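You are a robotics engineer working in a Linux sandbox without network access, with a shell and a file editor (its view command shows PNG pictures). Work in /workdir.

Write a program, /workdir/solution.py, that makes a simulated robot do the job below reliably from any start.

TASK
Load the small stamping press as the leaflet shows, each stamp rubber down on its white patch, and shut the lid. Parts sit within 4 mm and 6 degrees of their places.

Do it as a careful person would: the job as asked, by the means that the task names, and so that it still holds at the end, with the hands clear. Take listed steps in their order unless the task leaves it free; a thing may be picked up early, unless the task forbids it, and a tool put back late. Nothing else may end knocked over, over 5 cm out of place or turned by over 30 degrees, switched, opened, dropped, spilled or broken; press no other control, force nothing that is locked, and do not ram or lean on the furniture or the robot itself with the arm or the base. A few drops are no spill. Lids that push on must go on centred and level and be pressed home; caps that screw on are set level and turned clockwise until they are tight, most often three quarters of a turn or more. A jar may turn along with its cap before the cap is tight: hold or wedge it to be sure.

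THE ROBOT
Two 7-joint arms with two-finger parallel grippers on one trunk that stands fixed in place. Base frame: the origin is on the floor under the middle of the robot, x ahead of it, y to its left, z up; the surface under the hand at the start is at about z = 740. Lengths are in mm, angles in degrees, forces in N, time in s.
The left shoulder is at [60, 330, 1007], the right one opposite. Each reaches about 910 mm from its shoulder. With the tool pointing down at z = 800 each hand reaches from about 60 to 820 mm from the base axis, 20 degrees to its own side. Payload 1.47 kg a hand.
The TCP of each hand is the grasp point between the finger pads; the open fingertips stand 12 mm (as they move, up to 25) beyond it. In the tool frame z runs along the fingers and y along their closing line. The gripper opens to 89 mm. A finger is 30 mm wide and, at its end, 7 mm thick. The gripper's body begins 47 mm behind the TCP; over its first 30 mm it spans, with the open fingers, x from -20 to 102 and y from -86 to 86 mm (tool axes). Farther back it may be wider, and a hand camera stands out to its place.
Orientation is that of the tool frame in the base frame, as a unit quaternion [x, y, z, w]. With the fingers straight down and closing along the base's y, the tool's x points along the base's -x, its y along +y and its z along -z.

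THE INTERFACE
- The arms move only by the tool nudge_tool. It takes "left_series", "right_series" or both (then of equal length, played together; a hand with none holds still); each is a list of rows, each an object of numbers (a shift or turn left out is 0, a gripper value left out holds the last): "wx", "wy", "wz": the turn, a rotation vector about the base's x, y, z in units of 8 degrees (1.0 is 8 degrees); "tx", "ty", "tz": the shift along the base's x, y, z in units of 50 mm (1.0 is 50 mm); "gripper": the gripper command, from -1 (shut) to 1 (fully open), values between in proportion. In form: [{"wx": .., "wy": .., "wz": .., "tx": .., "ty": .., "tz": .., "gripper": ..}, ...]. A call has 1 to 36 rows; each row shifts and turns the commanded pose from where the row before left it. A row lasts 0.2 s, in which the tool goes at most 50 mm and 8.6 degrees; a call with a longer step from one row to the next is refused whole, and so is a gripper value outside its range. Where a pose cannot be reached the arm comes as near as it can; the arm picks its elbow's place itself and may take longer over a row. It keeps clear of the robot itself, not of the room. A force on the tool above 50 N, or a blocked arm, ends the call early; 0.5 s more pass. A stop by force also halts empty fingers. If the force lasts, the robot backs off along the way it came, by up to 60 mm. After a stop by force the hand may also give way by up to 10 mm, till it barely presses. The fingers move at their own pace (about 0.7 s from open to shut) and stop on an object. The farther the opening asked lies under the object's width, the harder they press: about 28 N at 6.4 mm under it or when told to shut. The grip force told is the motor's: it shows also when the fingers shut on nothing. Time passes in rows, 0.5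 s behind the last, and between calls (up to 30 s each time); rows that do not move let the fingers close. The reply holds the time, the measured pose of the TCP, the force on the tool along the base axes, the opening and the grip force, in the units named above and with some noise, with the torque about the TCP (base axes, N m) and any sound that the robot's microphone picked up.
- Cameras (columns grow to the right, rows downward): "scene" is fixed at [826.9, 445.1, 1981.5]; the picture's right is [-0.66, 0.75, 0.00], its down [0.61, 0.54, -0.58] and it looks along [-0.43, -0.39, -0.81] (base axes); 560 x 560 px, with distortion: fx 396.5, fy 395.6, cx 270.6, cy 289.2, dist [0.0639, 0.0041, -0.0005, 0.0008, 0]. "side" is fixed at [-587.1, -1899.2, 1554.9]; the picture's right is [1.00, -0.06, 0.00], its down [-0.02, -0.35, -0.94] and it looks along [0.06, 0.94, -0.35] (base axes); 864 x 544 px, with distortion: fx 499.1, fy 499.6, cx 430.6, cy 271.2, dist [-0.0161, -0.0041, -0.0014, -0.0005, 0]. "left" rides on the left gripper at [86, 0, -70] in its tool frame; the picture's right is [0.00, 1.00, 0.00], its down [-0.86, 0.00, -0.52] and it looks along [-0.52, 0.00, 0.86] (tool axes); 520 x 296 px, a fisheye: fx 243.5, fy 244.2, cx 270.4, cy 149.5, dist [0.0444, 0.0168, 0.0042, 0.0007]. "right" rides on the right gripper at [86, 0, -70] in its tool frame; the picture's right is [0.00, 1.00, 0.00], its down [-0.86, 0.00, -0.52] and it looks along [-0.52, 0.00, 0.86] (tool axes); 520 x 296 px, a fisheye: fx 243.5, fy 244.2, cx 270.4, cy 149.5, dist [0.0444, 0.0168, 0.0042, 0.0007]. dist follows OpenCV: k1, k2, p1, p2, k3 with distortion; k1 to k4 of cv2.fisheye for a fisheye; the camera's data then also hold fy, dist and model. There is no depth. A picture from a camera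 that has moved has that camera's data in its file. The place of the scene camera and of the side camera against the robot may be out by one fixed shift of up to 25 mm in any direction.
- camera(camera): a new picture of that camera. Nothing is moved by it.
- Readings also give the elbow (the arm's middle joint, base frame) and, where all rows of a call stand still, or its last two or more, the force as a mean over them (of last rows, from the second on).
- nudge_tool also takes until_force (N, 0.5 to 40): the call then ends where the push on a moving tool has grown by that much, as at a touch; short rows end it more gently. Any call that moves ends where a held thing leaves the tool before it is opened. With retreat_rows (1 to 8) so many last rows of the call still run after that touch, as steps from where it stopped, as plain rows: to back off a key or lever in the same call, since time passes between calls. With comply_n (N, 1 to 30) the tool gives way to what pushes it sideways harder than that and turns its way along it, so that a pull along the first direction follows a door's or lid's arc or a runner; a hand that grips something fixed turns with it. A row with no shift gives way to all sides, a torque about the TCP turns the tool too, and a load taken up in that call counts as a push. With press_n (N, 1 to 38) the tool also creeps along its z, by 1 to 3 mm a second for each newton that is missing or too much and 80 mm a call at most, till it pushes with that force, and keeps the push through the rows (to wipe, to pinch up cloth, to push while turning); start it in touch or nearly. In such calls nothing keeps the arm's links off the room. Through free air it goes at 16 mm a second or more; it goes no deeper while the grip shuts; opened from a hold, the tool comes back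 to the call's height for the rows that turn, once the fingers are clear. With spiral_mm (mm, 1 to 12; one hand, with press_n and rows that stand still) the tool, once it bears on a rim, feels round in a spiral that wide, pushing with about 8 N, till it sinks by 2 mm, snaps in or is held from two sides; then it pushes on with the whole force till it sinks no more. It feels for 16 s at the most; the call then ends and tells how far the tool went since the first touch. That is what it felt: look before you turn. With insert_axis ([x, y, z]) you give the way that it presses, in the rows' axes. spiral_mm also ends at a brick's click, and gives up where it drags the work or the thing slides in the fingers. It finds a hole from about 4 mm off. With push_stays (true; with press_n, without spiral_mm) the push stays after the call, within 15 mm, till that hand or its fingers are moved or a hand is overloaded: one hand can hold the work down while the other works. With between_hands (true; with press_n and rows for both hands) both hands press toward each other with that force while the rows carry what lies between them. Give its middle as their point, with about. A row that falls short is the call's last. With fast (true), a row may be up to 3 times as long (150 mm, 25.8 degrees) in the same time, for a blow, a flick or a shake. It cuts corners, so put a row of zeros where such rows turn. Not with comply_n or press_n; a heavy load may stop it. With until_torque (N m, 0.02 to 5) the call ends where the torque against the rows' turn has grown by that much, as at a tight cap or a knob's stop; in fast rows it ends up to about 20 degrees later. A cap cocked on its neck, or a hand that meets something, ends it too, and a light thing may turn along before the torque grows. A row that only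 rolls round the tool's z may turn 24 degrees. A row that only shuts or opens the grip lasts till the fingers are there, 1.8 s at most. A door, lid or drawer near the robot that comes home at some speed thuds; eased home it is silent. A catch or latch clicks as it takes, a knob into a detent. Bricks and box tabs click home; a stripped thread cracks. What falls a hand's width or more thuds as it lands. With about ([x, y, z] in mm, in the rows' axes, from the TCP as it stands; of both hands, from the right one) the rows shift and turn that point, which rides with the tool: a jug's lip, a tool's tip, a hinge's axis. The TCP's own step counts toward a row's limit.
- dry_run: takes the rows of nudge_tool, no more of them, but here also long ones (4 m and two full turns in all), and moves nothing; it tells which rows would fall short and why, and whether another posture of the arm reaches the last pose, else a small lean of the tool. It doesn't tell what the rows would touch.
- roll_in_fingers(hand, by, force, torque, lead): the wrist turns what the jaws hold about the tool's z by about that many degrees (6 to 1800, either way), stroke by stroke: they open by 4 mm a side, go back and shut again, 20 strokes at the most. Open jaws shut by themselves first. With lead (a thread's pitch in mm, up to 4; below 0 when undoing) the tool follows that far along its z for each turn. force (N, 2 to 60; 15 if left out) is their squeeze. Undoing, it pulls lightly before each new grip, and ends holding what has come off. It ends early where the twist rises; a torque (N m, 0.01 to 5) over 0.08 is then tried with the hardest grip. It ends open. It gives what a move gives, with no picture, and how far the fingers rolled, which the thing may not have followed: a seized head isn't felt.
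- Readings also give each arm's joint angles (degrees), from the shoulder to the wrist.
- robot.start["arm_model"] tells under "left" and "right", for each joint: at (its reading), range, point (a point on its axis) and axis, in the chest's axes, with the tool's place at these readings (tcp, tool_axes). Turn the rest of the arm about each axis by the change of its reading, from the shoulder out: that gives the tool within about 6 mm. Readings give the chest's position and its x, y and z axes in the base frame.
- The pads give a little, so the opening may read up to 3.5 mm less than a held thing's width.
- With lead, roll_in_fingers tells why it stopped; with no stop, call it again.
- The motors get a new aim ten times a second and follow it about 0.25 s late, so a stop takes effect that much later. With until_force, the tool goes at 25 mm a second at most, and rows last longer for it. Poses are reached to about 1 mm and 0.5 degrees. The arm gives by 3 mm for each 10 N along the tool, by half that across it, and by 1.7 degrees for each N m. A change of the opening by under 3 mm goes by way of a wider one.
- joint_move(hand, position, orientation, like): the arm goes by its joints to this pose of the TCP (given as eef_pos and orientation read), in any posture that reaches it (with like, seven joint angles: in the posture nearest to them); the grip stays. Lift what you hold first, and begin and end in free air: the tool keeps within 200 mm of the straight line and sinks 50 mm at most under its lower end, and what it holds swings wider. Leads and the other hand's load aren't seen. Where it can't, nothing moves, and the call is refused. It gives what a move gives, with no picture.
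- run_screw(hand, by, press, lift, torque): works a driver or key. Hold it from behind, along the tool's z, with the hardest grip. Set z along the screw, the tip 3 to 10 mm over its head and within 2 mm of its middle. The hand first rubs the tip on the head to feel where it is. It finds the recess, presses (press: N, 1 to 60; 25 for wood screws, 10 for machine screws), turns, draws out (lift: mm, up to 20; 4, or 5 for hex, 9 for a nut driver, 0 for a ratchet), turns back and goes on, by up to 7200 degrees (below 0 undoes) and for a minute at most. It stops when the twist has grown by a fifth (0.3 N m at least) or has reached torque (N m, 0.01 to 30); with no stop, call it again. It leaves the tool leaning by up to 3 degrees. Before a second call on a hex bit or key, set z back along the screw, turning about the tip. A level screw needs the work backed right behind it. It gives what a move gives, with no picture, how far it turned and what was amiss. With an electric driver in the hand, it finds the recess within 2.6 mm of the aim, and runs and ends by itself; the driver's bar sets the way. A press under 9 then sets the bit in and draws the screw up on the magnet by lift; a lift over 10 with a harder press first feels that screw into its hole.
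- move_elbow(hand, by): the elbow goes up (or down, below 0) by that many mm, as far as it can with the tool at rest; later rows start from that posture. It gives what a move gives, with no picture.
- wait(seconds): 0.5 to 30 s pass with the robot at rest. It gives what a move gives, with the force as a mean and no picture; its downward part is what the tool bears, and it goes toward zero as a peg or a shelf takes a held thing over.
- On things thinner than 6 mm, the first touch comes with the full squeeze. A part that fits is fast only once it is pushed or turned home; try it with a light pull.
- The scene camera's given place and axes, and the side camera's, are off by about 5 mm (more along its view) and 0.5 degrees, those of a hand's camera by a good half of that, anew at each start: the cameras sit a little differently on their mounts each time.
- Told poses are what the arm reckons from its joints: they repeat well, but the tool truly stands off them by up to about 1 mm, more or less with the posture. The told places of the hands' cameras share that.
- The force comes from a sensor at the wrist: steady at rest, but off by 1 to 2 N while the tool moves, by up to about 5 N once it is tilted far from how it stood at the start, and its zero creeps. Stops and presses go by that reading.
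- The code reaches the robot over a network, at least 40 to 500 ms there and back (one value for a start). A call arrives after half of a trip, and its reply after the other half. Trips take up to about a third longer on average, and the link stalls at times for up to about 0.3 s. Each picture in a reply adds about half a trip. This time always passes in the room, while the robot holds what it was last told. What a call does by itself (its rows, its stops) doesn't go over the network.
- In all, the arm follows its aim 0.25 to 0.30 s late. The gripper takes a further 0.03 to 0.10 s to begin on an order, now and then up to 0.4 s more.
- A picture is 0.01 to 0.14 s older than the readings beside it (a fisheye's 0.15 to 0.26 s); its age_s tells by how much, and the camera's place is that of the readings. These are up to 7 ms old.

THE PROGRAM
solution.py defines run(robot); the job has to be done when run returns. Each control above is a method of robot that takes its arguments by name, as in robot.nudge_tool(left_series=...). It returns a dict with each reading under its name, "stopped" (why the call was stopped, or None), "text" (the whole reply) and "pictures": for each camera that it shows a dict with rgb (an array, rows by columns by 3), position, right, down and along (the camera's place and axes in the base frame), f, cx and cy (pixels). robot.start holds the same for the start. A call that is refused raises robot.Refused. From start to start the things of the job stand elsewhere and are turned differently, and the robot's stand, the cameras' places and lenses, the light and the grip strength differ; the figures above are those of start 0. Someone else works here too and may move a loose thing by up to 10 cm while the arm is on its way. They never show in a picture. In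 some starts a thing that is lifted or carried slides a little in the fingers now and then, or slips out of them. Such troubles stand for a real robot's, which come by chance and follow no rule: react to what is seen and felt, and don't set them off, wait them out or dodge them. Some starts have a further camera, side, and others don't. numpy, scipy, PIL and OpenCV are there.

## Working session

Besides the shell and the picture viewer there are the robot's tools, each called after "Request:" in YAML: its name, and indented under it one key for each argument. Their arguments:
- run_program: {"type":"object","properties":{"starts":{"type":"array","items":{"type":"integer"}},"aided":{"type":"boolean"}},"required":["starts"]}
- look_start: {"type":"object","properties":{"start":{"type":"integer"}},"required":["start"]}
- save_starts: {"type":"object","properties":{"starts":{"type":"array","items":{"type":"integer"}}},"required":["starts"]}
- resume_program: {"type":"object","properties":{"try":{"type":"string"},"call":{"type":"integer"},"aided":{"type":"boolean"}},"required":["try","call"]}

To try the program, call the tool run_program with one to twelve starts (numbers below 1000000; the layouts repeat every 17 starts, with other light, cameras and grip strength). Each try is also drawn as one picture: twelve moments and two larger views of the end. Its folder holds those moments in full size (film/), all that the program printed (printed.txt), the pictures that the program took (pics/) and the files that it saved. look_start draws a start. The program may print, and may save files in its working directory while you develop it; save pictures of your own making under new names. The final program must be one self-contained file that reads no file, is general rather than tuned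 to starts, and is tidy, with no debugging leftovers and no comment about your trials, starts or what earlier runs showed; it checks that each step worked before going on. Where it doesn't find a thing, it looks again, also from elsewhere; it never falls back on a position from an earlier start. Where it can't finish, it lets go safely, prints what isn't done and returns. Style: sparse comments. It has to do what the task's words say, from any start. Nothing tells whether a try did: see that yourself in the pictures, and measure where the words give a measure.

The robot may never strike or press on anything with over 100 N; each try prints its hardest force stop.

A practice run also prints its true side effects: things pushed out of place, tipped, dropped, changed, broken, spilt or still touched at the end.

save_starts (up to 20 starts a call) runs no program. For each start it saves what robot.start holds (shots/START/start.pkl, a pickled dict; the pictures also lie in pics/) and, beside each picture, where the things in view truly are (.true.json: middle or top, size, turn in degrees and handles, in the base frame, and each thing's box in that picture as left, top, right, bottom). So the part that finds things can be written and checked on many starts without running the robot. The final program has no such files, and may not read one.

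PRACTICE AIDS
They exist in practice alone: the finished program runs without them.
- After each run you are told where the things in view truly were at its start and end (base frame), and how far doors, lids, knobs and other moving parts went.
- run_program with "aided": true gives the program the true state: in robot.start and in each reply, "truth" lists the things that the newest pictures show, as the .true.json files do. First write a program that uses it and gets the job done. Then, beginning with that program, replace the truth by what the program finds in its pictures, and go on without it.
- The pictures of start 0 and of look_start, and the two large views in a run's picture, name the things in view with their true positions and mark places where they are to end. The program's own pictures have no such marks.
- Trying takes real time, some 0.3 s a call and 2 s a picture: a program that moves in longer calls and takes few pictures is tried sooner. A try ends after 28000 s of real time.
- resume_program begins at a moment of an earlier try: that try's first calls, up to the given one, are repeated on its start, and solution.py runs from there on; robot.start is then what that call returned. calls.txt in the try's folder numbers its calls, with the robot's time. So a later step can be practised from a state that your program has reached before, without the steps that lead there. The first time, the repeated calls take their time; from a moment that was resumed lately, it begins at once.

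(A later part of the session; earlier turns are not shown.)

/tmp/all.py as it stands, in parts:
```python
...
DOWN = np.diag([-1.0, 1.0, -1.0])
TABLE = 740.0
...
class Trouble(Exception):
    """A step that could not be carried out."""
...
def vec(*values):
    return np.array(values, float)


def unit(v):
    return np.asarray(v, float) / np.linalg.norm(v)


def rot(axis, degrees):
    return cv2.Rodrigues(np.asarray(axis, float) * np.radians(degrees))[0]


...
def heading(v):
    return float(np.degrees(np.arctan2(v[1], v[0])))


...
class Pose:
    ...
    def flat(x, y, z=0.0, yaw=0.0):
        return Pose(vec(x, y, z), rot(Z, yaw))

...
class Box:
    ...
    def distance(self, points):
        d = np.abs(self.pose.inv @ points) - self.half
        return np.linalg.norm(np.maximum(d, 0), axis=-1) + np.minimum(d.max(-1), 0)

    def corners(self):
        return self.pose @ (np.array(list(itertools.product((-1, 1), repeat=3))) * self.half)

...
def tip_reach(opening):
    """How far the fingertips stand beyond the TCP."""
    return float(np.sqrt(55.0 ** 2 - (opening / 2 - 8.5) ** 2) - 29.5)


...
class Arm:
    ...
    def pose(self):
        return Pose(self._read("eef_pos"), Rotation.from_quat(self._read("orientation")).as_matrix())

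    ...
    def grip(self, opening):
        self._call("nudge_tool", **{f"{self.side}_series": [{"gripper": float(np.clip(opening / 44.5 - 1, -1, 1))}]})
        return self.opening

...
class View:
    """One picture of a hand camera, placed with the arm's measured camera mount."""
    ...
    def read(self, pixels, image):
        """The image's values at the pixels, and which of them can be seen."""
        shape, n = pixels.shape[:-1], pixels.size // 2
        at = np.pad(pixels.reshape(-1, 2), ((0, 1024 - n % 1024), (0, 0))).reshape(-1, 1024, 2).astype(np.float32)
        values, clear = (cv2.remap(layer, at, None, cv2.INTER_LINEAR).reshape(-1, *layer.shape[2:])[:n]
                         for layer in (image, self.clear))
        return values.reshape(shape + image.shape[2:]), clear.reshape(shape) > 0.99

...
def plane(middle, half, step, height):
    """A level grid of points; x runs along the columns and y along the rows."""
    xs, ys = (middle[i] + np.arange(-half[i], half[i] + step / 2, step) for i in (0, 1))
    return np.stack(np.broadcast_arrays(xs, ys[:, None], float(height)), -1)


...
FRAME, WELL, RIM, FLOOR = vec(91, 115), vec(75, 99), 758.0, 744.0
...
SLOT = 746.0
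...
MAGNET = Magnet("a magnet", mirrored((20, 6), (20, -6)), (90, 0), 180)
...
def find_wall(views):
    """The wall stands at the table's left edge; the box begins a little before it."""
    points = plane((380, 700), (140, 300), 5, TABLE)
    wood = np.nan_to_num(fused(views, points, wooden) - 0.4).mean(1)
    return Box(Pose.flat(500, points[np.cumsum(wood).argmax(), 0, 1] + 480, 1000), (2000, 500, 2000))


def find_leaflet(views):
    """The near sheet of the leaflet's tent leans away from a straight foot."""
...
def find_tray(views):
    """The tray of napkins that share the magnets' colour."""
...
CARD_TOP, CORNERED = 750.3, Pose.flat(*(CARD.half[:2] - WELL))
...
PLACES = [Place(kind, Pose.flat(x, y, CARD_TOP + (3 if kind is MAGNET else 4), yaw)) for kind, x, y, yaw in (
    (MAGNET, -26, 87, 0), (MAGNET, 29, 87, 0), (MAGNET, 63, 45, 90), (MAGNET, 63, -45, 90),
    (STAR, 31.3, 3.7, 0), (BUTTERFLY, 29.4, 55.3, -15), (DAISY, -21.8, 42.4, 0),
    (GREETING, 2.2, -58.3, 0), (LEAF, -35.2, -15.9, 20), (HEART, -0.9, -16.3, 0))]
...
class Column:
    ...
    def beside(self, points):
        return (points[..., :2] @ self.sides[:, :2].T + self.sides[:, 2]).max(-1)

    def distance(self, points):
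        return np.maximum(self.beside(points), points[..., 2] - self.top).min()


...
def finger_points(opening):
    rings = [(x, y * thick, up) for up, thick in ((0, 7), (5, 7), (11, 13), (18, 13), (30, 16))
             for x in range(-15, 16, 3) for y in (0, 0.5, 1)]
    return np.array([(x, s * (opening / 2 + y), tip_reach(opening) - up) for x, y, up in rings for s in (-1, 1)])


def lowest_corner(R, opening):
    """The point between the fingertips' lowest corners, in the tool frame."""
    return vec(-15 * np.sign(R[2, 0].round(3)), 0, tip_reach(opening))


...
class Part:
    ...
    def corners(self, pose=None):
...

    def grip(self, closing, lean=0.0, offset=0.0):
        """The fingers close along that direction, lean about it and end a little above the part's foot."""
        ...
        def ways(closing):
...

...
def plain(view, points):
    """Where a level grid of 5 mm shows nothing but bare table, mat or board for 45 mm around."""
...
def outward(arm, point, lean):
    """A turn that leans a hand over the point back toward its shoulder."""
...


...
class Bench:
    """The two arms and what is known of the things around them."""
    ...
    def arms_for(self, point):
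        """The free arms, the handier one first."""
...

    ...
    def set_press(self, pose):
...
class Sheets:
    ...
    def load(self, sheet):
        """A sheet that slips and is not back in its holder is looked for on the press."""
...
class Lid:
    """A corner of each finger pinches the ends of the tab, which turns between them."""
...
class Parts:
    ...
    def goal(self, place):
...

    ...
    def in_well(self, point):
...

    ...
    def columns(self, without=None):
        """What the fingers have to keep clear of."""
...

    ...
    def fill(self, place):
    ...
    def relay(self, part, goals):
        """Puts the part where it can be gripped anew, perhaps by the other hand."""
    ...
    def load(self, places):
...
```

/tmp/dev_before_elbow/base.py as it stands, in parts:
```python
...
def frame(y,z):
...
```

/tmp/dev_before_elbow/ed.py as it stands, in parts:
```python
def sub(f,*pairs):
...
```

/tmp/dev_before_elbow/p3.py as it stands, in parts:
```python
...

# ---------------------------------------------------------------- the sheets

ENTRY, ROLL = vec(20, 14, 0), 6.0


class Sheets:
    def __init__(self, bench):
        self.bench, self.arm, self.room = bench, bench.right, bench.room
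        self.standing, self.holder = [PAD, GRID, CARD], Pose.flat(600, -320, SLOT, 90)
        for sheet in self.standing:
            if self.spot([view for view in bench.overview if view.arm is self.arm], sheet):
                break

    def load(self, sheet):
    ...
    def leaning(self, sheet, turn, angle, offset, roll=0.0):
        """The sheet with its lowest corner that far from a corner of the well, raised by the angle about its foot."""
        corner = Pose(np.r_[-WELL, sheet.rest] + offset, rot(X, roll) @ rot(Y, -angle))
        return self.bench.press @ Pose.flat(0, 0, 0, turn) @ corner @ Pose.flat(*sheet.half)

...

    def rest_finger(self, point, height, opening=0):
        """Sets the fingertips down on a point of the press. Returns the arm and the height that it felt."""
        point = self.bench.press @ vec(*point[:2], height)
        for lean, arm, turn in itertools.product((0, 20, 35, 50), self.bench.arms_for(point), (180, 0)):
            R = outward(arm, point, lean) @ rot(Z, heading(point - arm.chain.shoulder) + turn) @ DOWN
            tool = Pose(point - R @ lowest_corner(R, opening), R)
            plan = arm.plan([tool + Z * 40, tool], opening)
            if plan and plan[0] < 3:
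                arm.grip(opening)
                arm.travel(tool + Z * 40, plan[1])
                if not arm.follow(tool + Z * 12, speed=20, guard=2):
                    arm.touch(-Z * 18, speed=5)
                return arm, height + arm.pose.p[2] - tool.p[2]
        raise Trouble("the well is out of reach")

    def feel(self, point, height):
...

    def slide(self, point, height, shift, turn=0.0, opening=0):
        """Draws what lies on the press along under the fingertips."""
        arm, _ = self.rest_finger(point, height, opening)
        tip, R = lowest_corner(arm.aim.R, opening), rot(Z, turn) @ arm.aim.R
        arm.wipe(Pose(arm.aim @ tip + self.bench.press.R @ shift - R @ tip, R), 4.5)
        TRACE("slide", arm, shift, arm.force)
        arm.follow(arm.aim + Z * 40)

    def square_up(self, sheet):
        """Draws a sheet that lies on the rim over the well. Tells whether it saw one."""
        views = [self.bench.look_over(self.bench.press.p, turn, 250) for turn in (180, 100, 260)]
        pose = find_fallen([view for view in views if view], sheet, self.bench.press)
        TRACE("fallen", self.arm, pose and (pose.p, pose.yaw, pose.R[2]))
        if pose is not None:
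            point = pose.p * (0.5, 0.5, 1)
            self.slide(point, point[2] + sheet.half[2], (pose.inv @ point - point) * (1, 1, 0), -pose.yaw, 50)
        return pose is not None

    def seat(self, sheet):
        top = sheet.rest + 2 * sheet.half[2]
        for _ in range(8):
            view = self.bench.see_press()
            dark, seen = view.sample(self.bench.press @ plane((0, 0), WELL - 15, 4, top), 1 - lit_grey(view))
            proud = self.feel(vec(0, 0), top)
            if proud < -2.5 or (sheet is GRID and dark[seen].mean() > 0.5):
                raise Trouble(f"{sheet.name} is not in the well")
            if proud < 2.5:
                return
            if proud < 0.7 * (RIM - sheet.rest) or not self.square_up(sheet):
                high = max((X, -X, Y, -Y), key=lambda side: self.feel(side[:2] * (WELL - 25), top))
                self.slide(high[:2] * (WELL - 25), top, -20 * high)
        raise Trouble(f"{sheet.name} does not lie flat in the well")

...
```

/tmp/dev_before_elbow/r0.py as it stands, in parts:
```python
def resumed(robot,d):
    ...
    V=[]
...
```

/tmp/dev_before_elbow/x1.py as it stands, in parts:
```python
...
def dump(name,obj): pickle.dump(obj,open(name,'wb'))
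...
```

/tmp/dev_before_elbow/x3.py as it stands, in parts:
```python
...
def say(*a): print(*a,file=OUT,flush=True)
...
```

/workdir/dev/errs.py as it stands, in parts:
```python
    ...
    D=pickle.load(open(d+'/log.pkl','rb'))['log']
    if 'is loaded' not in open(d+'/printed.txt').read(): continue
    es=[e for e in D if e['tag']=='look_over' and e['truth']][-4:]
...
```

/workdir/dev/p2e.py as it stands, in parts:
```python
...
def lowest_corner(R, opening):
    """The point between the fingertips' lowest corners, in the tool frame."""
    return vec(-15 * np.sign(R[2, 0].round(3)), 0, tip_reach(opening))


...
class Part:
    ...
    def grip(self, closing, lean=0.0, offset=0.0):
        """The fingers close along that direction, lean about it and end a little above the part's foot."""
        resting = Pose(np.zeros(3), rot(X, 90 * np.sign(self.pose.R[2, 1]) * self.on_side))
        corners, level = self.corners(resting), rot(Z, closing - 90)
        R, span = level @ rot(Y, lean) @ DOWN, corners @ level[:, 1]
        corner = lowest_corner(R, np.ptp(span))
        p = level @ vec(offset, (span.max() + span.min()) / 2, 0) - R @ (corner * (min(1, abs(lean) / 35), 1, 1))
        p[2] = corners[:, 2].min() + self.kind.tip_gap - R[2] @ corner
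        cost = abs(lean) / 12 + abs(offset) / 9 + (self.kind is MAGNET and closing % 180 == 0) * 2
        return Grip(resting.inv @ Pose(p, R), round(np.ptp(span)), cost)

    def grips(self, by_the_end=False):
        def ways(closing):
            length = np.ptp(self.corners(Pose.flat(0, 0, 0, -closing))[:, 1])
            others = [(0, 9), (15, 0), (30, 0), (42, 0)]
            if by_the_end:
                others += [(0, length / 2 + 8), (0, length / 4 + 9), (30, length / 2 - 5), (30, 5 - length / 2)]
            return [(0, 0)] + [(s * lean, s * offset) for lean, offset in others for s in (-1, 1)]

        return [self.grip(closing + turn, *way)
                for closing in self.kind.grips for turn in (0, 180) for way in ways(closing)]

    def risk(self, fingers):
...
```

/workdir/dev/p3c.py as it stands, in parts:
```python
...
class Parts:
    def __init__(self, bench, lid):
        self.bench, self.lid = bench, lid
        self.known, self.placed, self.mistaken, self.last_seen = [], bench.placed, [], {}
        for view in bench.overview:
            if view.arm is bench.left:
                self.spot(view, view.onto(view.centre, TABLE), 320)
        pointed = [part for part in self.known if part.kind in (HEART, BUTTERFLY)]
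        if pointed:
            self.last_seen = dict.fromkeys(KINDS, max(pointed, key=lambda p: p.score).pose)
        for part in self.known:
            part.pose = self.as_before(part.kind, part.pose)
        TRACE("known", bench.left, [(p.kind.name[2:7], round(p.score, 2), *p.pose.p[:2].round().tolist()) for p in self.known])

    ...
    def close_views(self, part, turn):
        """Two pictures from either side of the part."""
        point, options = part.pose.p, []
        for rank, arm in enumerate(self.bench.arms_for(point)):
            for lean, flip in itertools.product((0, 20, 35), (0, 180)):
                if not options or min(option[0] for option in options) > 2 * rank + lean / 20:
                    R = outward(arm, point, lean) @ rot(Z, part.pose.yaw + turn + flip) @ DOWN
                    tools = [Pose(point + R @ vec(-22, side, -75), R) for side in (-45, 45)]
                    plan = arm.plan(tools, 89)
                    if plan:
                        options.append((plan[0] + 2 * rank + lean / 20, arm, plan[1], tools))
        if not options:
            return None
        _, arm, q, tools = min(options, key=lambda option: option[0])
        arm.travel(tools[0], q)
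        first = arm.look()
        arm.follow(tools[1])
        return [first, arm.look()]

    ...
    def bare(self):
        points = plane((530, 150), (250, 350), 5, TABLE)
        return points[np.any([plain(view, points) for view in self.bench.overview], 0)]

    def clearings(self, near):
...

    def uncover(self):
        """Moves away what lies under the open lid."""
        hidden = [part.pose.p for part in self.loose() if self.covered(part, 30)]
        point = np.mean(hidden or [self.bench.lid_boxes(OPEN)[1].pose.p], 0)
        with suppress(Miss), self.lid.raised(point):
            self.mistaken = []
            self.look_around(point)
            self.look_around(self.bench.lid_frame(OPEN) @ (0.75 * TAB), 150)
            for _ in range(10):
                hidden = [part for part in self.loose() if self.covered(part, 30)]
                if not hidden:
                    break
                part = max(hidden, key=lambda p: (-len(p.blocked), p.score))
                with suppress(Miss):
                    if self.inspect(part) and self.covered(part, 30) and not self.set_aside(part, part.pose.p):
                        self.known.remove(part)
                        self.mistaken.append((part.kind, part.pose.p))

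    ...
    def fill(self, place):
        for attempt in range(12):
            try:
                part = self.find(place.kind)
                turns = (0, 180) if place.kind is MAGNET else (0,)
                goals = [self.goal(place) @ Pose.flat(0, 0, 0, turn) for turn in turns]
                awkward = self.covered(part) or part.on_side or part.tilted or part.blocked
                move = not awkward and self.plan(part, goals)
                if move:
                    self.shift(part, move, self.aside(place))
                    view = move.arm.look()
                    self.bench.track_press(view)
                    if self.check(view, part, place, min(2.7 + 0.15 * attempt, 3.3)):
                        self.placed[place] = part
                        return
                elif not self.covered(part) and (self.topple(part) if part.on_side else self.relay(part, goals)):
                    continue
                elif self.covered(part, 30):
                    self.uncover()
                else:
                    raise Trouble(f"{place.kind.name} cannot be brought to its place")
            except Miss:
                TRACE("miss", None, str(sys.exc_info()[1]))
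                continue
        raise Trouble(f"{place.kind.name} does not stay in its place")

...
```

View /tmp/o.png

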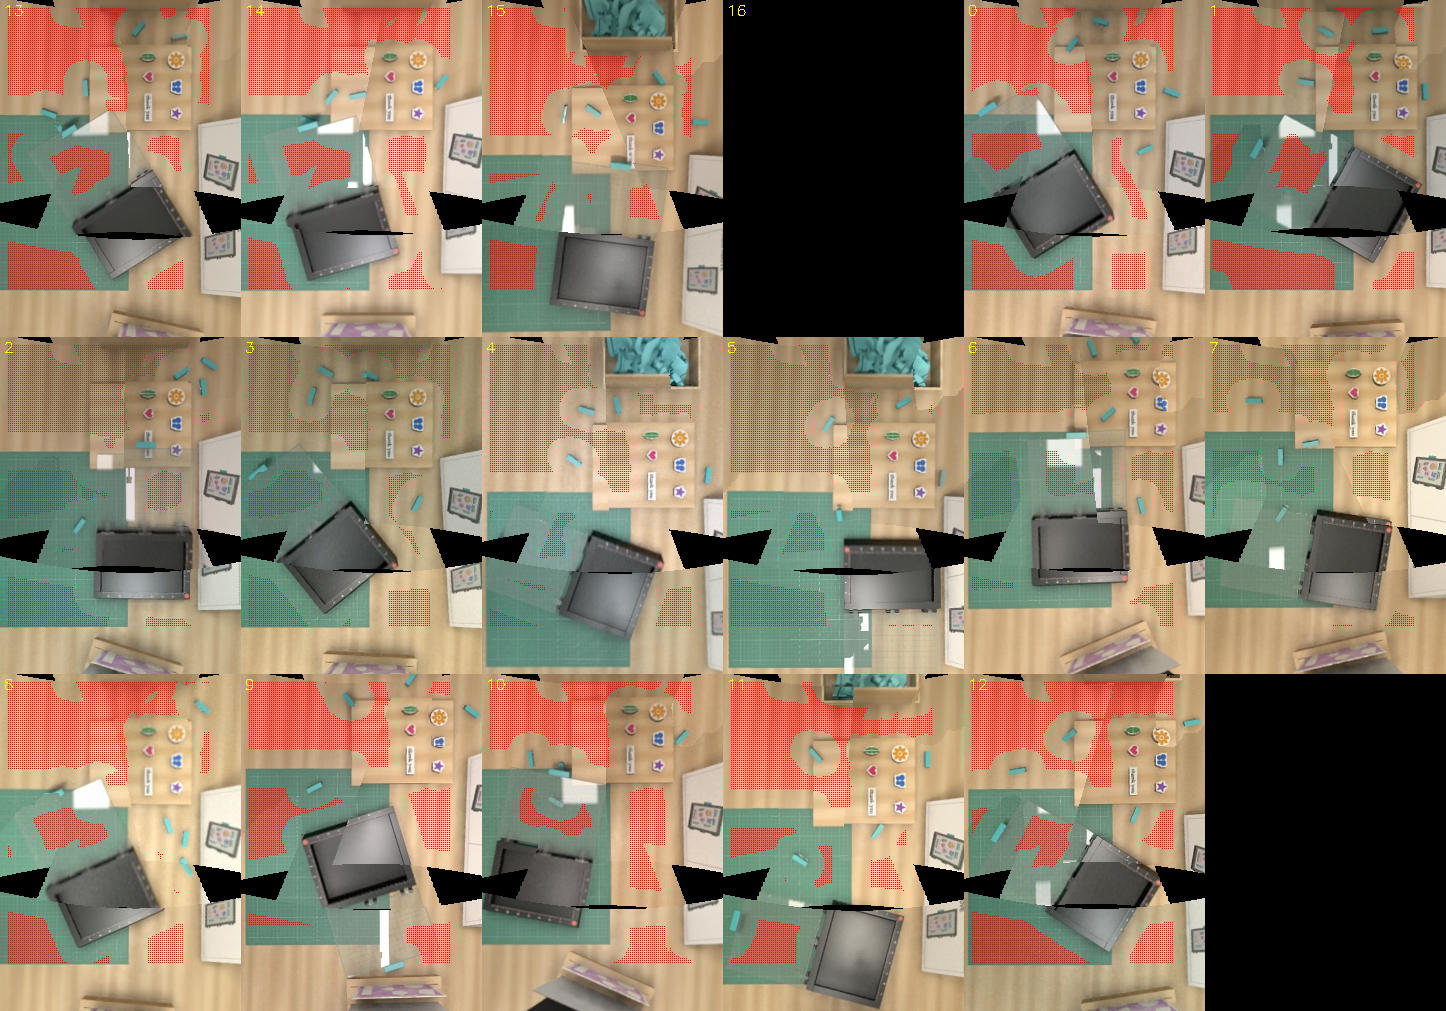

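```bash
cd /workdir; rm -rf /tmp/dev_before_drag; cp -r dev /tmp/dev_before_drag; cat dev/ed.py; cat > /tmp/e.py <<'E'
exec(open('/workdir/dev/ed.py').read())
sub('p3c','''                    plan = arm.plan(tools, 89)
''','''                    tools = [tool + Z * max(0, RIM + 14 - (tool @ finger_points(89))[:, 2].min()) for tool in tools]
                    plan = arm.plan(tools, 89)
''',
'''        points = plane((530, 150), (250, 350), 5, TABLE)
        return points[np.any([plain(view, points) for view in self.bench.overview], 0)]
''','''        """The edge of the stamps' board hardly shows, so all around the stamps is left out."""
        points = plane((530, 150), (250, 350), 5, TABLE)
        off_board = np.linalg.norm(points - self.board, axis=-1) > 240
        return points[off_board & np.any([plain(view, points) for view in self.bench.overview], 0)]
''',
'''        pointed = [part''','''        self.board = np.median([part.pose.p for part in self.known if part.kind is not MAGNET] or [np.zeros(3)], 0)
        pointed = [part''')
s=open('/workdir/dev/p3.py').read()
a=s.index('    def rest_finger('); b=s.index('    def square_up(')
block=s[a:b]; s=s[:a]+s[b:]
block=block.replace('self.bench.','self.').replace('a point of the press.','a point given in the press frame.').replace('"the well is out of reach"','"the fingertips find no way there"').replace('what lies on the press along','what lies there along')
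mark='\n\n# ---------------------------------------------------------------- the sheets'
s=s.replace(mark,'\n'+block.rstrip('\n')+'\n'+mark)
k=s.index('class Sheets')
s=s[:k]+s[k:].replace('self.slide(','self.bench.slide(').replace('self.feel(','self.bench.feel(')
open('/workdir/dev/p3.py','w').write(s)
E
python3 /tmp/e.py; grep -n "slide(\|feel(" dev/p3*.py; sed -n 128,175p dev/p3.py
```

```text
def sub(f,*pairs):
    p=f'/workdir/dev/{f}.py'; s=open(p).read()
    for a,b in zip(pairs[::2],pairs[1::2]):
        assert s.count(a)==1,(f,s.count(a),a); s=s.replace(a,b)
    open(p,'w').write(s)
dev/p3.py:165:    def feel(self, point, height):
dev/p3.py:171:    def slide(self, point, height, shift, turn=0.0, opening=0):
dev/p3.py:371:            self.bench.slide(point, point[2] + sheet.half[2], (pose.inv @ point - point) * (1, 1, 0), -pose.yaw, 50)
dev/p3.py:379:            proud = self.bench.feel(vec(0, 0), top)
dev/p3.py:385:                high = max((X, -X, Y, -Y), key=lambda side: self.bench.feel(side[:2] * (WELL - 25), top))
dev/p3.py:386:                self.bench.slide(high[:2] * (WELL - 25), top, -20 * high)
dev/p3.py:399:            self.bench.slide(card.p, CARD_TOP, shift + unit(shift) * (4 if on_rim else 6 + min(abs(turn), 8)), turn, 50)
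        for turn, height in ((180, 220), (100, 200), (260, 240), (140, 340), (20, 300)):
            view = self.look_over(self.press.p, turn, height)
            if view is not None and self.track_press(view):
                yield view

    def see_press(self):
        for view in self.press_views():
            return view
        raise Trouble("the press is not to be seen")

    def see_card(self):
        """Measures the card in the press by its white patches."""
        self.card = None
        for view in self.press_views():
            for shift in sorted(itertools.product(range(-20, 61, 10), repeat=2), key=np.linalg.norm):
                pose, share = fit_marks([view], self.press @ (CORNERED + vec(*shift, 0)), self.print_marks,
                                        (10, 10, 0, 0, 0, 6), (10, 6, 3, 2))
                if share > 0.7:
                    self.card = self.press.inv @ pose
                    return self.card
        raise Trouble("the card's print is not to be seen in the press")

    def rest_finger(self, point, height, opening=0):
        """Sets the fingertips down on a point given in the press frame. Returns the arm and the height that it felt."""
        point = self.press @ vec(*point[:2], height)
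        for lean, arm, turn in itertools.product((0, 20, 35, 50), self.arms_for(point), (180, 0)):
            R = outward(arm, point, lean) @ rot(Z, heading(point - arm.chain.shoulder) + turn) @ DOWN
            tool = Pose(point - R @ lowest_corner(R, opening), R)
            plan = arm.plan([tool + Z * 40, tool], opening)
            if plan and plan[0] < 3:
                arm.grip(opening)
                arm.travel(tool + Z * 40, plan[1])
                if not arm.follow(tool + Z * 12, speed=20, guard=2):
                    arm.touch(-Z * 18, speed=5)
                return arm, height + arm.pose.p[2] - tool.p[2]
        raise Trouble("the fingertips find no way there")

    def feel(self, point, height):
        arm, felt = self.rest_finger(point, height)
        arm.follow(arm.aim + Z * 40)
        TRACE("feel", arm, point, felt - height)
        return felt - height

    def slide(self, point, height, shift, turn=0.0, opening=0):
        """Draws what lies there along under the fingertips."""
        arm, _ = self.rest_finger(point, height, opening)
        tip, R = lowest_corner(arm.aim.R, opening), rot(Z, turn) @ arm.aim.R
        arm.wipe(Pose(arm.aim @ tip + self.press.R @ shift - R @ tip, R), 4.5)
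```

```bash
cd /workdir; nproc; cat > dev/t_moved.py <<'E'
exec(open('/workdir/dev/h.py').read())
import multiprocessing as mp
cv2.setNumThreads(1)
class Done(Exception): pass
def world(d):
    st=pickle.load(open('/workdir/shots/0/start.pkl','rb')); st.pop('pictures',None)
    b=Bench(types.SimpleNamespace(start=st)); D=pickle.load(open(d+'/log.pkl','rb')); log=D['log']
    V=[]
    for e in log[:7]: V.append(View(e['pic'],getattr(b,e['side']),Pose(*e['tool']),e['opening']))
    e=[e for e in log if e['card']][0]
    for a in (b.left,b.right): a.mount,a.gain=[x for x in log[:30] if x['side']==a.side][-1]['extra']
    b.overview=V[2:7]; b.room.update(wall=find_wall(V[:2]),leaflet=find_leaflet(V))
    b.room['tray']=find_tray([v for v in V if v.arm is b.left])
    T={}
    for v in log[:7]:
        for t in v['truth'] or []: T[(t['name'],tuple(t['centre']))]=t
    h=[t for t in T.values() if 'holder' in t['name']][0]
    b.room['holder']=Box(Pose.flat(*h['centre'][:2],SLOT+10,h['yaw']),(58,108,17))
    b.set_press(Pose(*e['press'])); b.card=CORNERED
    return b,Parts(b,None),list(T.values())
def job(d):
    b,P,T=world(d); rng=np.random.default_rng(1); out=[]
    def stop(*a,**k): raise Done
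    P.shift=stop
    bd=[t for t in T if 'stamp board' in t['name']][0]; board=Box(Pose.flat(*bd['centre'],bd['yaw']),(105,125,40))
    parts=[p for p in P.known if p.score>0.7]
    for n in range(int(sys.argv[1])):
        mags=[p for p in parts if p.kind is MAGNET]
        part=mags[rng.integers(len(mags))] if n%3 else parts[rng.integers(len(parts))]
        old=part.pose; new=old+rot(Z,rng.uniform(0,360))@X*rng.uniform(40,100)
        new=Pose(np.r_[new.p[:2],752 if board.distance(new.p)<0 else 744],new.R)
        c=part.corners(new)
        if any(col.beside(c).min()<2 for col in P.columns(part)) or b.in_well(new.p) if hasattr(b,'in_well') else any(col.beside(c).min()<2 for col in P.columns(part)) or P.in_well(new.p): continue
        if any(b.room[k].distance(c).min()<3 for k in ('leaflet','wall','holder')) or new.p[0]>960: continue
        part.pose=new; place=[pl for pl in PLACES if pl.kind is part.kind][0]
        goals=[P.goal(place)@Pose.flat(0,0,0,t) for t in ((0,180) if part.kind is MAGNET else (0,))]
        r='direct' if P.plan(part,goals) else None
        if not r:
            try: r='FAIL' if not P.relay(part,goals) else '?'
            except Done: r='relay'
        out.append((d[-3:],r,part.kind.name[2:7],new.p.round().tolist(),round(new.yaw),{k:round(float(x.distance(c).min())) for k,x in b.room.items() if x and x.distance(c).min()<70},round(float(min(col.beside(c).min() for col in P.columns(part))))))
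        part.pose=old
    return out
if __name__=='__main__':
    ds=[d for d in sorted(glob.glob('/workdir/runs/049_start20*')+glob.glob('/workdir/runs/049_start210')+glob.glob('/workdir/runs/054_start21*')+['/workdir/runs/054_start203']) if d!='/workdir/runs/049_start203']
    R=sum(mp.Pool(int(os.cpu_count())).map(job,ds,1),[])
    pickle.dump(R,open('/tmp/moved.pkl','wb'))
    import collections; print(collections.Counter(r[1] for r in R))
    for r in R:
        if r[1]=='FAIL': print(r)
E
time OMP_NUM_THREADS=1 timeout 560 python3 dev/t_moved.py 24
```

```text
2
Counter({'direct': 252, 'relay': 19, 'FAIL': 4})
('208', 'FAIL', 'magne', [867.0, 155.0, 744.0], -98, {'leaflet': 13}, 81)
('209', 'FAIL', 'e but', [807.0, 247.0, 744.0], -90, {}, 25)
('212', 'FAIL', 'magne', [731.0, 67.0, 744.0], -68, {'leaflet': 15}, 3)
('213', 'FAIL', 'magne', [875.0, 475.0, 744.0], -38, {}, 72)
real	2m32.479s
user	4m53.814s
sys	0m1.911s
```

```bash
cd /workdir; cat > /tmp/a.py <<'E'
__name__='x'
exec(open('/workdir/dev/t_moved.py').read())
for d,p,yaw in (('049_start208',(867,155),-98),('054_start310',(886,168),-98),('054_start212',(731,67),-68),('054_start213',(875,475),-38)):
    b,P,T=world('/workdir/runs/'+d)
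    print(d,p,b.room['leaflet'].pose.p)
    for off in (0,12,-12):
        point=Pose.flat(*p,748,yaw)@(X*off); res=[]
        for lean,arm,turn in itertools.product((0,20,35,50),(b.left,b.right),(180,0,90,-90,135,-135)):
            R=outward(arm,point,lean)@rot(Z,heading(point-arm.chain.shoulder)+turn)@DOWN
            tool=Pose(point-R@lowest_corner(R,0),R); plan=arm.plan([tool+Z*40,tool],0)
            if plan: res.append((lean,arm.side[0],turn,round(float(plan[0]),1)))
        print(' ',off,res)
E
python3 /tmp/a.py
```

```text
049_start208 (867, 155) [936.1  -88.46 844.63]
  0 [(35, 'l', 90, 0.7), (35, 'l', -90, 0.7), (35, 'l', -135, 2.0), (50, 'l', 180, 1.6), (50, 'l', 90, 1.8), (50, 'l', -90, 1.8), (50, 'l', 135, 1.2), (50, 'l', -135, 1.8)]
  12 [(35, 'l', 90, 1.6), (35, 'l', -90, 1.6), (50, 'l', 180, 1.3), (50, 'l', 90, 1.8), (50, 'l', -90, 1.8)]
  -12 [(35, 'l', 90, 0.0), (35, 'l', -90, 0.0), (35, 'l', -135, 0.8), (50, 'l', 180, 1.4), (50, 'l', 90, 1.8), (50, 'l', -90, 1.8), (50, 'l', 135, 0.8), (50, 'l', -135, 0.8)]
054_start310 (886, 168) [937.58 -88.92 844.63]
  0 [(35, 'l', 90, 0.7), (35, 'l', -90, 0.5), (35, 'l', -135, 2.5), (50, 'l', 90, 1.8), (50, 'l', -90, 1.8), (50, 'l', 135, 1.2), (50, 'l', -135, 0.3)]
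  12 [(35, 'l', 90, 1.7), (35, 'l', -90, 1.7), (35, 'l', -135, 3.8), (50, 'l', 90, 1.8), (50, 'l', -90, 1.8), (50, 'l', 135, 1.9), (50, 'l', -135, 1.4)]
  -12 [(35, 'l', 180, 3.6), (35, 'l', 0, 5.0), (35, 'l', 90, 0.9), (35, 'l', -90, 0.4), (35, 'l', -135, 1.6), (50, 'l', 180, 1.1), (50, 'l', 90, 1.8), (50, 'l', -90, 1.8), (50, 'l', 135, 1.4), (50, 'l', -135, 0.0)]
054_start212 (731, 67) [881.72  13.97 844.63]
  0 [(20, 'l', 180, 0.5), (20, 'l', 0, 1.5), (20, 'l', 90, 0.0), (20, 'l', -90, 0.0), (20, 'l', 135, 0.0), (20, 'l', -135, 1.0), (20, 'r', 180, 0.8), (20, 'r', 0, 3.0), (20, 'r', 90, 0.0), (20, 'r', -90, 0.0), (20, 'r', 135, 1.8), (20, 'r', -135, 0.1), (35, 'l', 180, 0.0), (35, 'l', 0, 1.2), (35, 'l', 90, 0.0), (35, 'l', -90, 0.0), (35, 'l', 135, 0.0), (35, 'l', -135, 0.0), (35, 'r', 180, 0.0), (35, 'r', 0, 2.8), (35, 'r', 90, 0.0), (35, 'r', -90, 0.0), (35, 'r', 135, 0.0), (35, 'r', -135, 0.0), (50, 'l', 180, 0.0), (50, 'l', 90, 1.8), (50, 'l', -90, 1.8), (50, 'l', 135, 0.1), (50, 'l', -135, 0.0), (50, 'r', 180, 0.6), (50, 'r', 135, 0.1), (50, 'r', -135, 0.5)]
  12 [(20, 'l', 180, 0.9), (20, 'l', 0, 1.5), (20, 'l', 90, 0.0), (20, 'l', -90, 0.0), (20, 'l', 135, 0.0), (20, 'l', -135, 1.5), (20, 'r', 180, 1.0), (20, 'r', 0, 2.7), (20, 'r', 90, 0.0), (20, 'r', -90, 0.0), (20, 'r', -135, 0.0), (35, 'l', 180, 0.0), (35, 'l', 0, 1.2), (35, 'l', 90, 0.0), (35, 'l', -90, 0.0), (35, 'l', 135, 0.0), (35, 'l', -135, 0.0), (35, 'r', 180, 0.0), (35, 'r', 0, 2.8), (35, 'r', 90, 0.0), (35, 'r', -90, 0.0), (35, 'r', 135, 0.0), (35, 'r', -135, 0.0), (50, 'l', 180, 0.0), (50, 'l', 90, 1.8), (50, 'l', -90, 1.8), (50, 'l', 135, 0.1), (50, 'l', -135, 0.0), (50, 'r', 180, 0.6), (50, 'r', 135, 0.1), (50, 'r', -135, 0.5)]
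  -12 [(0, 'l', 0, 4.1), (0, 'l', 90, 2.8), (0, 'l', -90, 2.8), (0, 'l', 135, 2.8), (20, 'l', 180, 0.1), (20, 'l', 0, 1.3), (20, 'l', 90, 0.0), (20, 'l', -90, 0.0), (20, 'l', 135, 0.0), (20, 'l', -135, 0.6), (20, 'r', 180, 0.9), (20, 'r', 0, 3.2), (20, 'r', 90, 0.0), (20, 'r', -90, 0.0), (20, 'r', 135, 1.7), (20, 'r', -135, 0.3), (35, 'l', 180, 0.0), (35, 'l', 0, 1.3), (35, 'l', 90, 0.0), (35, 'l', -90, 0.0), (35, 'l', 135, 0.0), (35, 'l', -135, 0.0), (35, 'r', 180, 0.0), (35, 'r', 0, 2.8), (35, 'r', 90, 0.0), (35, 'r', -90, 0.0), (35, 'r', 135, 0.0), (35, 'r', -135, 0.0), (50, 'l', 180, 0.0), (50, 'l', 90, 1.8), (50, 'l', -90, 1.8), (50, 'l', 135, 0.1), (50, 'l', -135, 0.0), (50, 'r', 180, 0.6), (50, 'r', 135, 0.0), (50, 'r', -135, 0.5)]
054_start213 (875, 475) [939.79  94.63 844.63]
  0 [(35, 'l', 180, 0.1), (35, 'l', 0, 1.9), (35, 'l', 90, 0.0), (35, 'l', -90, 0.0), (35, 'l', 135, 0.0), (35, 'l', -135, 0.0), (50, 'l', 180, 0.0), (50, 'l', 90, 1.8), (50, 'l', 135, 0.5), (50, 'l', -135, 0.9)]
  12 [(35, 'l', 180, 1.3), (35, 'l', 0, 3.1), (35, 'l', 90, 0.0), (35, 'l', -90, 0.0), (35, 'l', 135, 0.8), (35, 'l', -135, 0.8), (50, 'l', 180, 0.0), (50, 'l', 90, 1.8), (50, 'l', -90, 1.9), (50, 'l', 135, 0.0), (50, 'l', -135, 0.0)]
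  -12 [(35, 'l', 180, 0.0), (35, 'l', 0, 1.2), (35, 'l', 90, 0.0), (35, 'l', -90, 0.1), (35, 'l', 135, 0.0), (35, 'l', -135, 0.3), (50, 'l', 180, 0.0), (50, 'l', 90, 1.8), (50, 'l', 135, 0.5), (50, 'l', -135, 1.6)]
```

```bash
cd /workdir; cat > /tmp/e.py <<'E'
exec(open('/workdir/dev/ed.py').read())
sub('p2e','''    """The point between the fingertips' lowest corners, in the tool frame."""
    return vec(-15 * np.sign(R[2, 0].round(3)), 0, tip_reach(opening))
''','''    """The point between the fingertips' lowest corners, in the tool frame."""
    return np.r_[-np.sign(R[2, :2].round(1)) * (15, opening / 2 + 7), tip_reach(opening)]
''',
'''        return [self.grip(closing + turn, *way)
                for closing in self.kind.grips for turn in (0, 180) for way in ways(closing)]
''','''        closings = {*self.kind.grips, 0} if by_the_end else self.kind.grips
        return [self.grip(closing + turn, *way) for closing in closings for turn in (0, 180) for way in ways(closing)]
''',
'''        cost = abs(lean) / 12 + abs(offset) / 9 + (self.kind is MAGNET and closing % 180 == 0) * 2
''','''        usual = closing % 180 in ((90,) if self.kind is MAGNET else self.kind.grips)
        cost = abs(lean) / 12 + abs(offset) / 9 + (0 if usual else 2)
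''')
sub('p3','''        """Sets the fingertips down on a point given in the press frame. Returns the arm and the height that it felt."""
''','''        """Sets the fingertips down on a point in the press frame. Returns the arm and the height that it felt."""
''',
'''        for lean, arm, turn in itertools.product((0, 20, 35, 50), self.arms_for(point), (180, 0)):
            R = outward(arm, point, lean) @ rot(Z, heading(point - arm.chain.shoulder) + turn) @ DOWN
''','''        for sideways, lean, arm, turn in itertools.product((0, 90), (0, 20, 35, 50), self.arms_for(point), (180, 0)):
            R = outward(arm, point, lean) @ rot(Z, heading(point - arm.chain.shoulder) + turn + sideways) @ DOWN
''',
'''            self.bench.slide(card.p, CARD_TOP, shift + unit(shift) * (4 if on_rim else 6 + min(abs(turn), 8)), turn, 50)
''','''            beyond = 4 if on_rim else 6 + min(abs(turn), 8)
            self.bench.slide(card.p, CARD_TOP, shift + unit(shift) * beyond, turn, 50)
''')
sub('p3c','''    def uncover(self):''','''    def drag(self, part):
        """Draws a part that cannot be gripped nearer and away from what hems it in."""
        def freedom(shift):
            corners = part.corners() + shift
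            gaps = [box.distance(corners).min() for box in self.bench.room.values() if box]
            gaps += [column.beside(corners).min() for column in self.columns(part)]
            return min(60, *gaps) - np.linalg.norm(corners[0] - self.bench.arms_for(corners[0])[0].chain.shoulder) / 2

        shift, press = max((rot(Z, turn) @ X * 35 for turn in range(0, 360, 30)), key=freedom), self.bench.press
        self.bench.slide(press.inv @ part.pose.p, part.corners()[:, 2].max(), press.R.T @ shift)
        part.pose += shift

    def uncover(self):''',
'''                else:
                    raise Trouble(f"{place.kind.name} cannot be brought to its place")
''','''                else:
                    self.drag(part)
''',
'''        raise Trouble(f"{place.kind.name} does not stay in its place")''','''        raise Trouble(f"{place.kind.name} cannot be brought to its place")''')
E
python3 /tmp/e.py; cat > dev/r_x.py <<'E'

def _run(robot):
    b=resumed(robot,'054_start310'); b.right.parked=True
    b.room['holder']=Box(Pose.flat(693,-432,SLOT+10,-96),(58,108,17))
    b.room['tray']=find_tray([v for v in b.overview if v.arm is b.left])
    P=Parts(b,Lid(b)); P.known=[p for p in P.known if p.kind is not MAGNET]+[Part(MAGNET,Pose.flat(886,169,744,-98))]
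    try: P.fill(PLACES[3])
    except Trouble as e: say('TROUBLE',e)
E
sh mk.sh dev/x3.py dev/r0.py dev/r_x.py; tail -12 runs/054_start310/calls.txt
```

```text
369 638.0 s nudge_tool
370 639.1 s wait
371 639.3 s camera
372 644.5 s joint_move
373 645.7 s joint_move
374 646.9 s wait
375 647.0 s camera
376 648.4 s nudge_tool
377 649.5 s wait
378 649.6 s camera
379 658.7 s nudge_tool
380 658.9 s camera
```

Request:
resume_program:
  try: "054_start310"
  call: 378
  aided: true

```text
start 310: the program ran to its end; ended at 743 s after 45 calls; force stops 0; side effects: none; picture: runs/056_start310/film.png
truly, at the start (base frame, mm): small stamping press middle [579.0, -95.0, 749.0], turned 160.0 degrees; daisy rubber stamp middle [745.0, 262.0, 752.0], turned 90.0 degrees; butterfly rubber stamp middle [745.0, 198.0, 752.0], turned 90.0 degrees; star rubber stamp middle [746.0, 134.0, 752.0], turned 90.0 degrees; leaf rubber stamp middle [678.0, 270.0, 752.0], turned 90.0 degrees; heart rubber stamp middle [677.0, 222.0, 752.0], turned 90.0 degrees; greeting rubber stamp middle [678.0, 148.0, 752.0], turned 90.0 degrees; teal magnet middle [490.0, 216.0, 744.0], turned -36.0 degrees; teal magnet middle [818.0, 175.0, 744.0], turned -98.0 degrees; teal magnet middle [596.0, 347.0, 744.0], turned -79.0 degrees; teal magnet middle [520.0, 339.0, 744.0], turned -15.0 degrees; lilac card panel middle [698.0, -392.0, 803.0], turned -96.0 degrees; magnetic grid sheet middle [693.0, -432.0, 820.0], turned -96.0 degrees; thick foam pad middle [689.0, -472.0, 820.0], turned 84.0 degrees; sheet holder middle [693.0, -432.0, 756.0], turned -96.0 degrees; stamp board middle [660.0, 200.0, 744.0], turned -90.0 degrees
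truly, at the end (base frame, mm): small stamping press middle [579.0, -95.0, 749.0], turned 160.0 degrees; daisy rubber stamp middle [745.0, 262.0, 752.0], turned 90.0 degrees; butterfly rubber stamp middle [738.0, 195.0, 752.0], turned 102.0 degrees; star rubber stamp middle [746.0, 134.0, 752.0], turned 90.0 degrees; leaf rubber stamp middle [678.0, 270.0, 752.0], turned 90.0 degrees; heart rubber stamp middle [677.0, 222.0, 752.0], turned 90.0 degrees; greeting rubber stamp middle [676.0, 147.0, 752.0], turned 90.0 degrees; teal magnet middle [547.0, -157.0, 753.0], turned -20.0 degrees; teal magnet middle [561.0, -22.0, 753.0], turned -110.0 degrees; teal magnet middle [598.0, -176.0, 753.0], turned -20.0 degrees; teal magnet middle [529.0, -107.0, 753.0], turned 71.0 degrees; lilac card panel middle [605.0, -86.0, 750.0], turned 160.0 degrees; magnetic grid sheet middle [582.0, -96.0, 749.0], turned 160.0 degrees; thick foam pad middle [583.0, -97.0, 746.0], turned 160.0 degrees; small press lid middle [400.0, -31.0, 760.0], turned to 178.0 degrees (shut 0.0, open 178.0); stamp board middle [660.0, 200.0, 744.0], turned -90.0 degrees
truly, parts that move: small press lid turns from 0 (shut) to 178 (open) degrees: 178 at the start, 178 to 178 on the way, 178 at the end; brown carton left bottom flap turns from 90 (shut) to 0 (open) degrees: 0 at the start, 0 to 0 on the way, 0 at the end
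fo1.1 gr0.3 li0.7 te2.4 te1.7 te1.9 te0.5 st274.2/y110 bu368.8/y137 da416.6/y110 gr184.5/y110 le354.0/y90 he299.5/y110 lid[178.0]
```

```bash
cd /workdir; cat runs/056_start310/trace.txt | cut -c1-250
```

```text
653 tray [670.4 459.6 765. ] -180.0 0.86 
653 known [('magne', 0.95, 815.0, 175.0), ('magne', 0.95, 596.0, 343.0), ('magne', 0.94, 491.0, 215.0), ('magne', 0.94, 521.0, 336.0), ('e sta', 0.9, 748.0, 135.0), ('e but', 0.93, 747.0, 200.0), ('e dai', 0.91, 747.0, 264.0), ('e gre', 0.86, 680.0, 
671 inspect a magnet [885.8 168.8 743.8] -98 [ 0. -0.  1.] 1.0  l o17.3
697 slide [ 26.7 -22.6   0. ] [-1.3 -0.8  5. ]  l o0.0
704 inspect a magnet [869.7 199.6 743.8] -97 [-0. -0.  1.] 1.0  l o0.0
710 refit a magnet 1.0 0.73 -0.32  l o49.6
718 down -0.36 40 49 5.5  l o49.6
721 held  l o40.0 |teal m hand[-13.1   0.1  23.2] y90 t0
728 track False 0.97 0.83 -0.07  l o40.0
728 hover True  l o40.0 |teal m hand[-12.6   0.6  23.9] y89 t0 |teal m hand[ 30.3 132.8 104. ] y-1 t0
735 landed [-0.2  0.6 -0.1]  l o40.0
737 put [-0.6  0.1 -1.1] [-0.3  0.5 -1. ]  l o40.0 |teal m hand[ 11.5 132.1  45.5] y-0 t0 |teal m hand[-12.7   0.3  23.9] y90 t0 |teal m hand[ 52.1 132.8  81.8] y-0 t0 |lilac  hand[32.3 45.7 68.2] y-0 t0
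742 track False 1.00 0.60 0.05  l o44.8
742 refit a magnet 1.0 1.1 -0.15  l o44.8
742 sits a magnet 0.53 0.19 0.00 0.06  |thick  [ -0.9   0.5 746. ] y0 t0
END fo1.1 gr0.3 li0.7 te2.4 te1.7 te1.9 te0.5 st274.2/y110 bu368.8/y137 da416.6/y110 gr184.5/y110 le354.0/y90 he299.5/y110 lid[178.0]
```

```bash
cd /workdir; ls -d runs/*/ | wc -l; ls runs/*/trace.txt | wc -l; grep -H "miss\|lost" runs/0[2-5]*/trace.txt | sed 's/^runs\///; s/\/trace.txt//' | cut -c1-110 | grep -v "no longer\|no hold" | tail -60; grep -H "Not done" runs/0[2-5]*/printed.txt | sed 's/^runs\///; s/\/printed.txt//' | cut -c1-170
```

```text
181
134
035_start83:780 miss the butterfly stamp slipped from the fingers 
035_start85:622 lost stopped in row 10 (left hand): the held thing left  l o0.0 |teal m [ 169.6 -147.4  752. ]
035_start85:625 miss a magnet slipped from the fingers 
036_start95:182 miss the grid sheet slipped from the fingers  r o0.0
036_start96:783 lost stopped in row 18 (left hand): the held thing left  l o0.0 |butter [  14.2 -186.6  744. ]
036_start96:786 miss the butterfly stamp slipped from the fingers 
036_start98:1072 lost stopped in row 17 (left hand): the held thing left  l o0.0 |leaf r [ 121.  -134.7  744. 
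036_start98:1076 miss the leaf stamp slipped from the fingers 
037_start102:1127 lost stopped in row 14 (left hand): the held thing left  l o0.0 |leaf r [ 116.1 -204.8  752.
037_start102:1130 miss the leaf stamp slipped from the fingers 
037_start104:114 miss the foam pad slipped from the fingers  r o0.0
039_start110:106 miss the foam pad slipped from the fingers  r o0.0
039_start111:103 miss the foam pad slipped from the fingers  r o0.0
039_start112:131 miss the foam pad slipped from the fingers  r o0.0
039_start113:108 miss the foam pad slipped from the fingers  r o0.0
039_start114:112 miss the foam pad slipped from the fingers  r o0.0
039_start116:113 miss the foam pad slipped from the fingers  r o0.0
039_start117:104 miss the foam pad slipped from the fingers  r o0.0
040_start118:111 miss the foam pad slipped from the fingers  r o0.0
040_start118:389 miss the grid sheet slipped from the fingers  r o0.0
040_start118:581 miss the card slipped from the fingers  r o0.0
040_start119:113 miss the foam pad slipped from the fingers  r o0.0
040_start119:457 miss the grid sheet slipped from the fingers  r o0.0
040_start119:612 miss the card slipped from the fingers  r o0.0
040_start119:649 miss the card slipped from the fingers  r o0.0
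040_start121:106 miss the foam pad slipped from the fingers  r o0.0
040_start122:134 miss the foam pad slipped from the fingers  r o0.0
040_start122:516 miss the grid sheet slipped from the fingers  r o0.0
041_start118:110 miss the foam pad slipped from the fingers  r o0.0
041_start118:322 miss the grid sheet slipped from the fingers  r o0.0
041_start118:483 miss the card slipped from the fingers  r o0.0
041_start119:109 miss the foam pad slipped from the fingers  r o0.0
041_start120:126 miss the foam pad slipped from the fingers  r o0.0
041_start120:487 miss the grid sheet slipped from the fingers  r o0.0
041_start120:673 miss the card slipped from the fingers  r o0.0
041_start122:131 miss the foam pad slipped from the fingers  r o0.0
041_start122:357 miss the grid sheet slipped from the fingers  r o0.0
041_start122:551 miss the card slipped from the fingers  r o0.0
041_start123:141 miss the foam pad slipped from the fingers  r o0.0
041_start123:380 miss the grid sheet slipped from the fingers  r o0.0
041_start123:564 miss the card slipped from the fingers  r o0.0
042_start118:284 miss the card slipped from the fingers  r o0.0
042_start120:381 miss the card slipped from the fingers  r o0.0
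042_start122:344 miss the card slipped from the fingers  r o0.0
042_start124:280 miss the card slipped from the fingers  r o0.0
043_start120:320 miss the card slipped from the fingers  r o0.0
043_start122:350 miss the card slipped from the fingers  r o0.0
043_start124:280 miss the card slipped from the fingers  r o0.0
043_start125:282 miss the card slipped from the fingers  r o0.0
046_start120:313 miss the card slipped from the fingers  r o0.0
046_start122:346 miss the card slipped from the fingers  r o0.0
046_start124:276 miss the card slipped from the fingers  r o0.0
046_start126:281 miss the card slipped from the fingers  r o0.0
046_start127:361 miss the card slipped from the fingers  r o0.0
049_start200:1003 lost stopped in row 20 (left hand): the held thing left  l o0.0 |heart  [ 48.1 -73.9 761. ] 
049_start200:1006 miss the heart stamp slipped from the fingers 
054_start215:700 lost stopped in row 11 (left hand): the held thing left  l o0.0 |butter [  10.2 -341.9  752. 
054_start215:703 miss the butterfly stamp slipped from the fingers 
054_start215:906 lost stopped in row 13 (left hand): the held thing left  l o0.0 |leaf r [  51.1 -363.1  752. 
054_start215:909 miss the leaf stamp slipped from the fingers 
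022_start39:Not done: foam pad, grid sheet, card, magnets, stamps, shutting the lid (the foam pad is not to be seen in its holder).
022_start48:Not done: magnets, stamps, shutting the lid (the left arm was stopped on its way: stopped (left hand): the held thing left the tool; the commanded pose is now
028_start35:Not done: grid sheet, card, magnets, stamps, shutting the lid (the grid sheet does not lie flat in the well).
028_start38:Not done: foam pad, grid sheet, card, magnets, stamps, shutting the lid (the right camera gets no steady view of the press).
028_start45:Not done: foam pad, grid sheet, card, magnets, stamps, shutting the lid (the left camera gets no steady view of the press).
032_start53:Not done: stamps, shutting the lid (a magnet does not stay in its place).
032_start55:Not done: stamps, shutting the lid (the parts do not stay in their places).
032_start57:Not done: magnets, stamps, shutting the lid (a magnet cannot be brought to its place).
034_start68:Not done: magnets, stamps, shutting the lid (a magnet cannot be brought to its place).
036_start95:Not done: grid sheet, card, magnets, stamps, shutting the lid (the right arm was stopped on its way: stopped (right hand): the held thing left the tool; the c
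037_start104:Not done: foam pad, grid sheet, card, magnets, stamps, shutting the lid (the foam pad is not to be seen in its holder).
047_start1008:Not done: card, magnets, stamps, shutting the lid (the card did not come down in the well).
049_start203:Not done: opening the lid, foam pad, grid sheet, card, magnets, stamps, shutting the lid (the left arm was stopped on its way: stopped (left hand): the arm w
054_start310:Not done: magnets, stamps, shutting the lid (a magnet cannot be brought to its place).
054_start311:Not done: magnets, stamps, shutting the lid (a magnet is not to be found).
```

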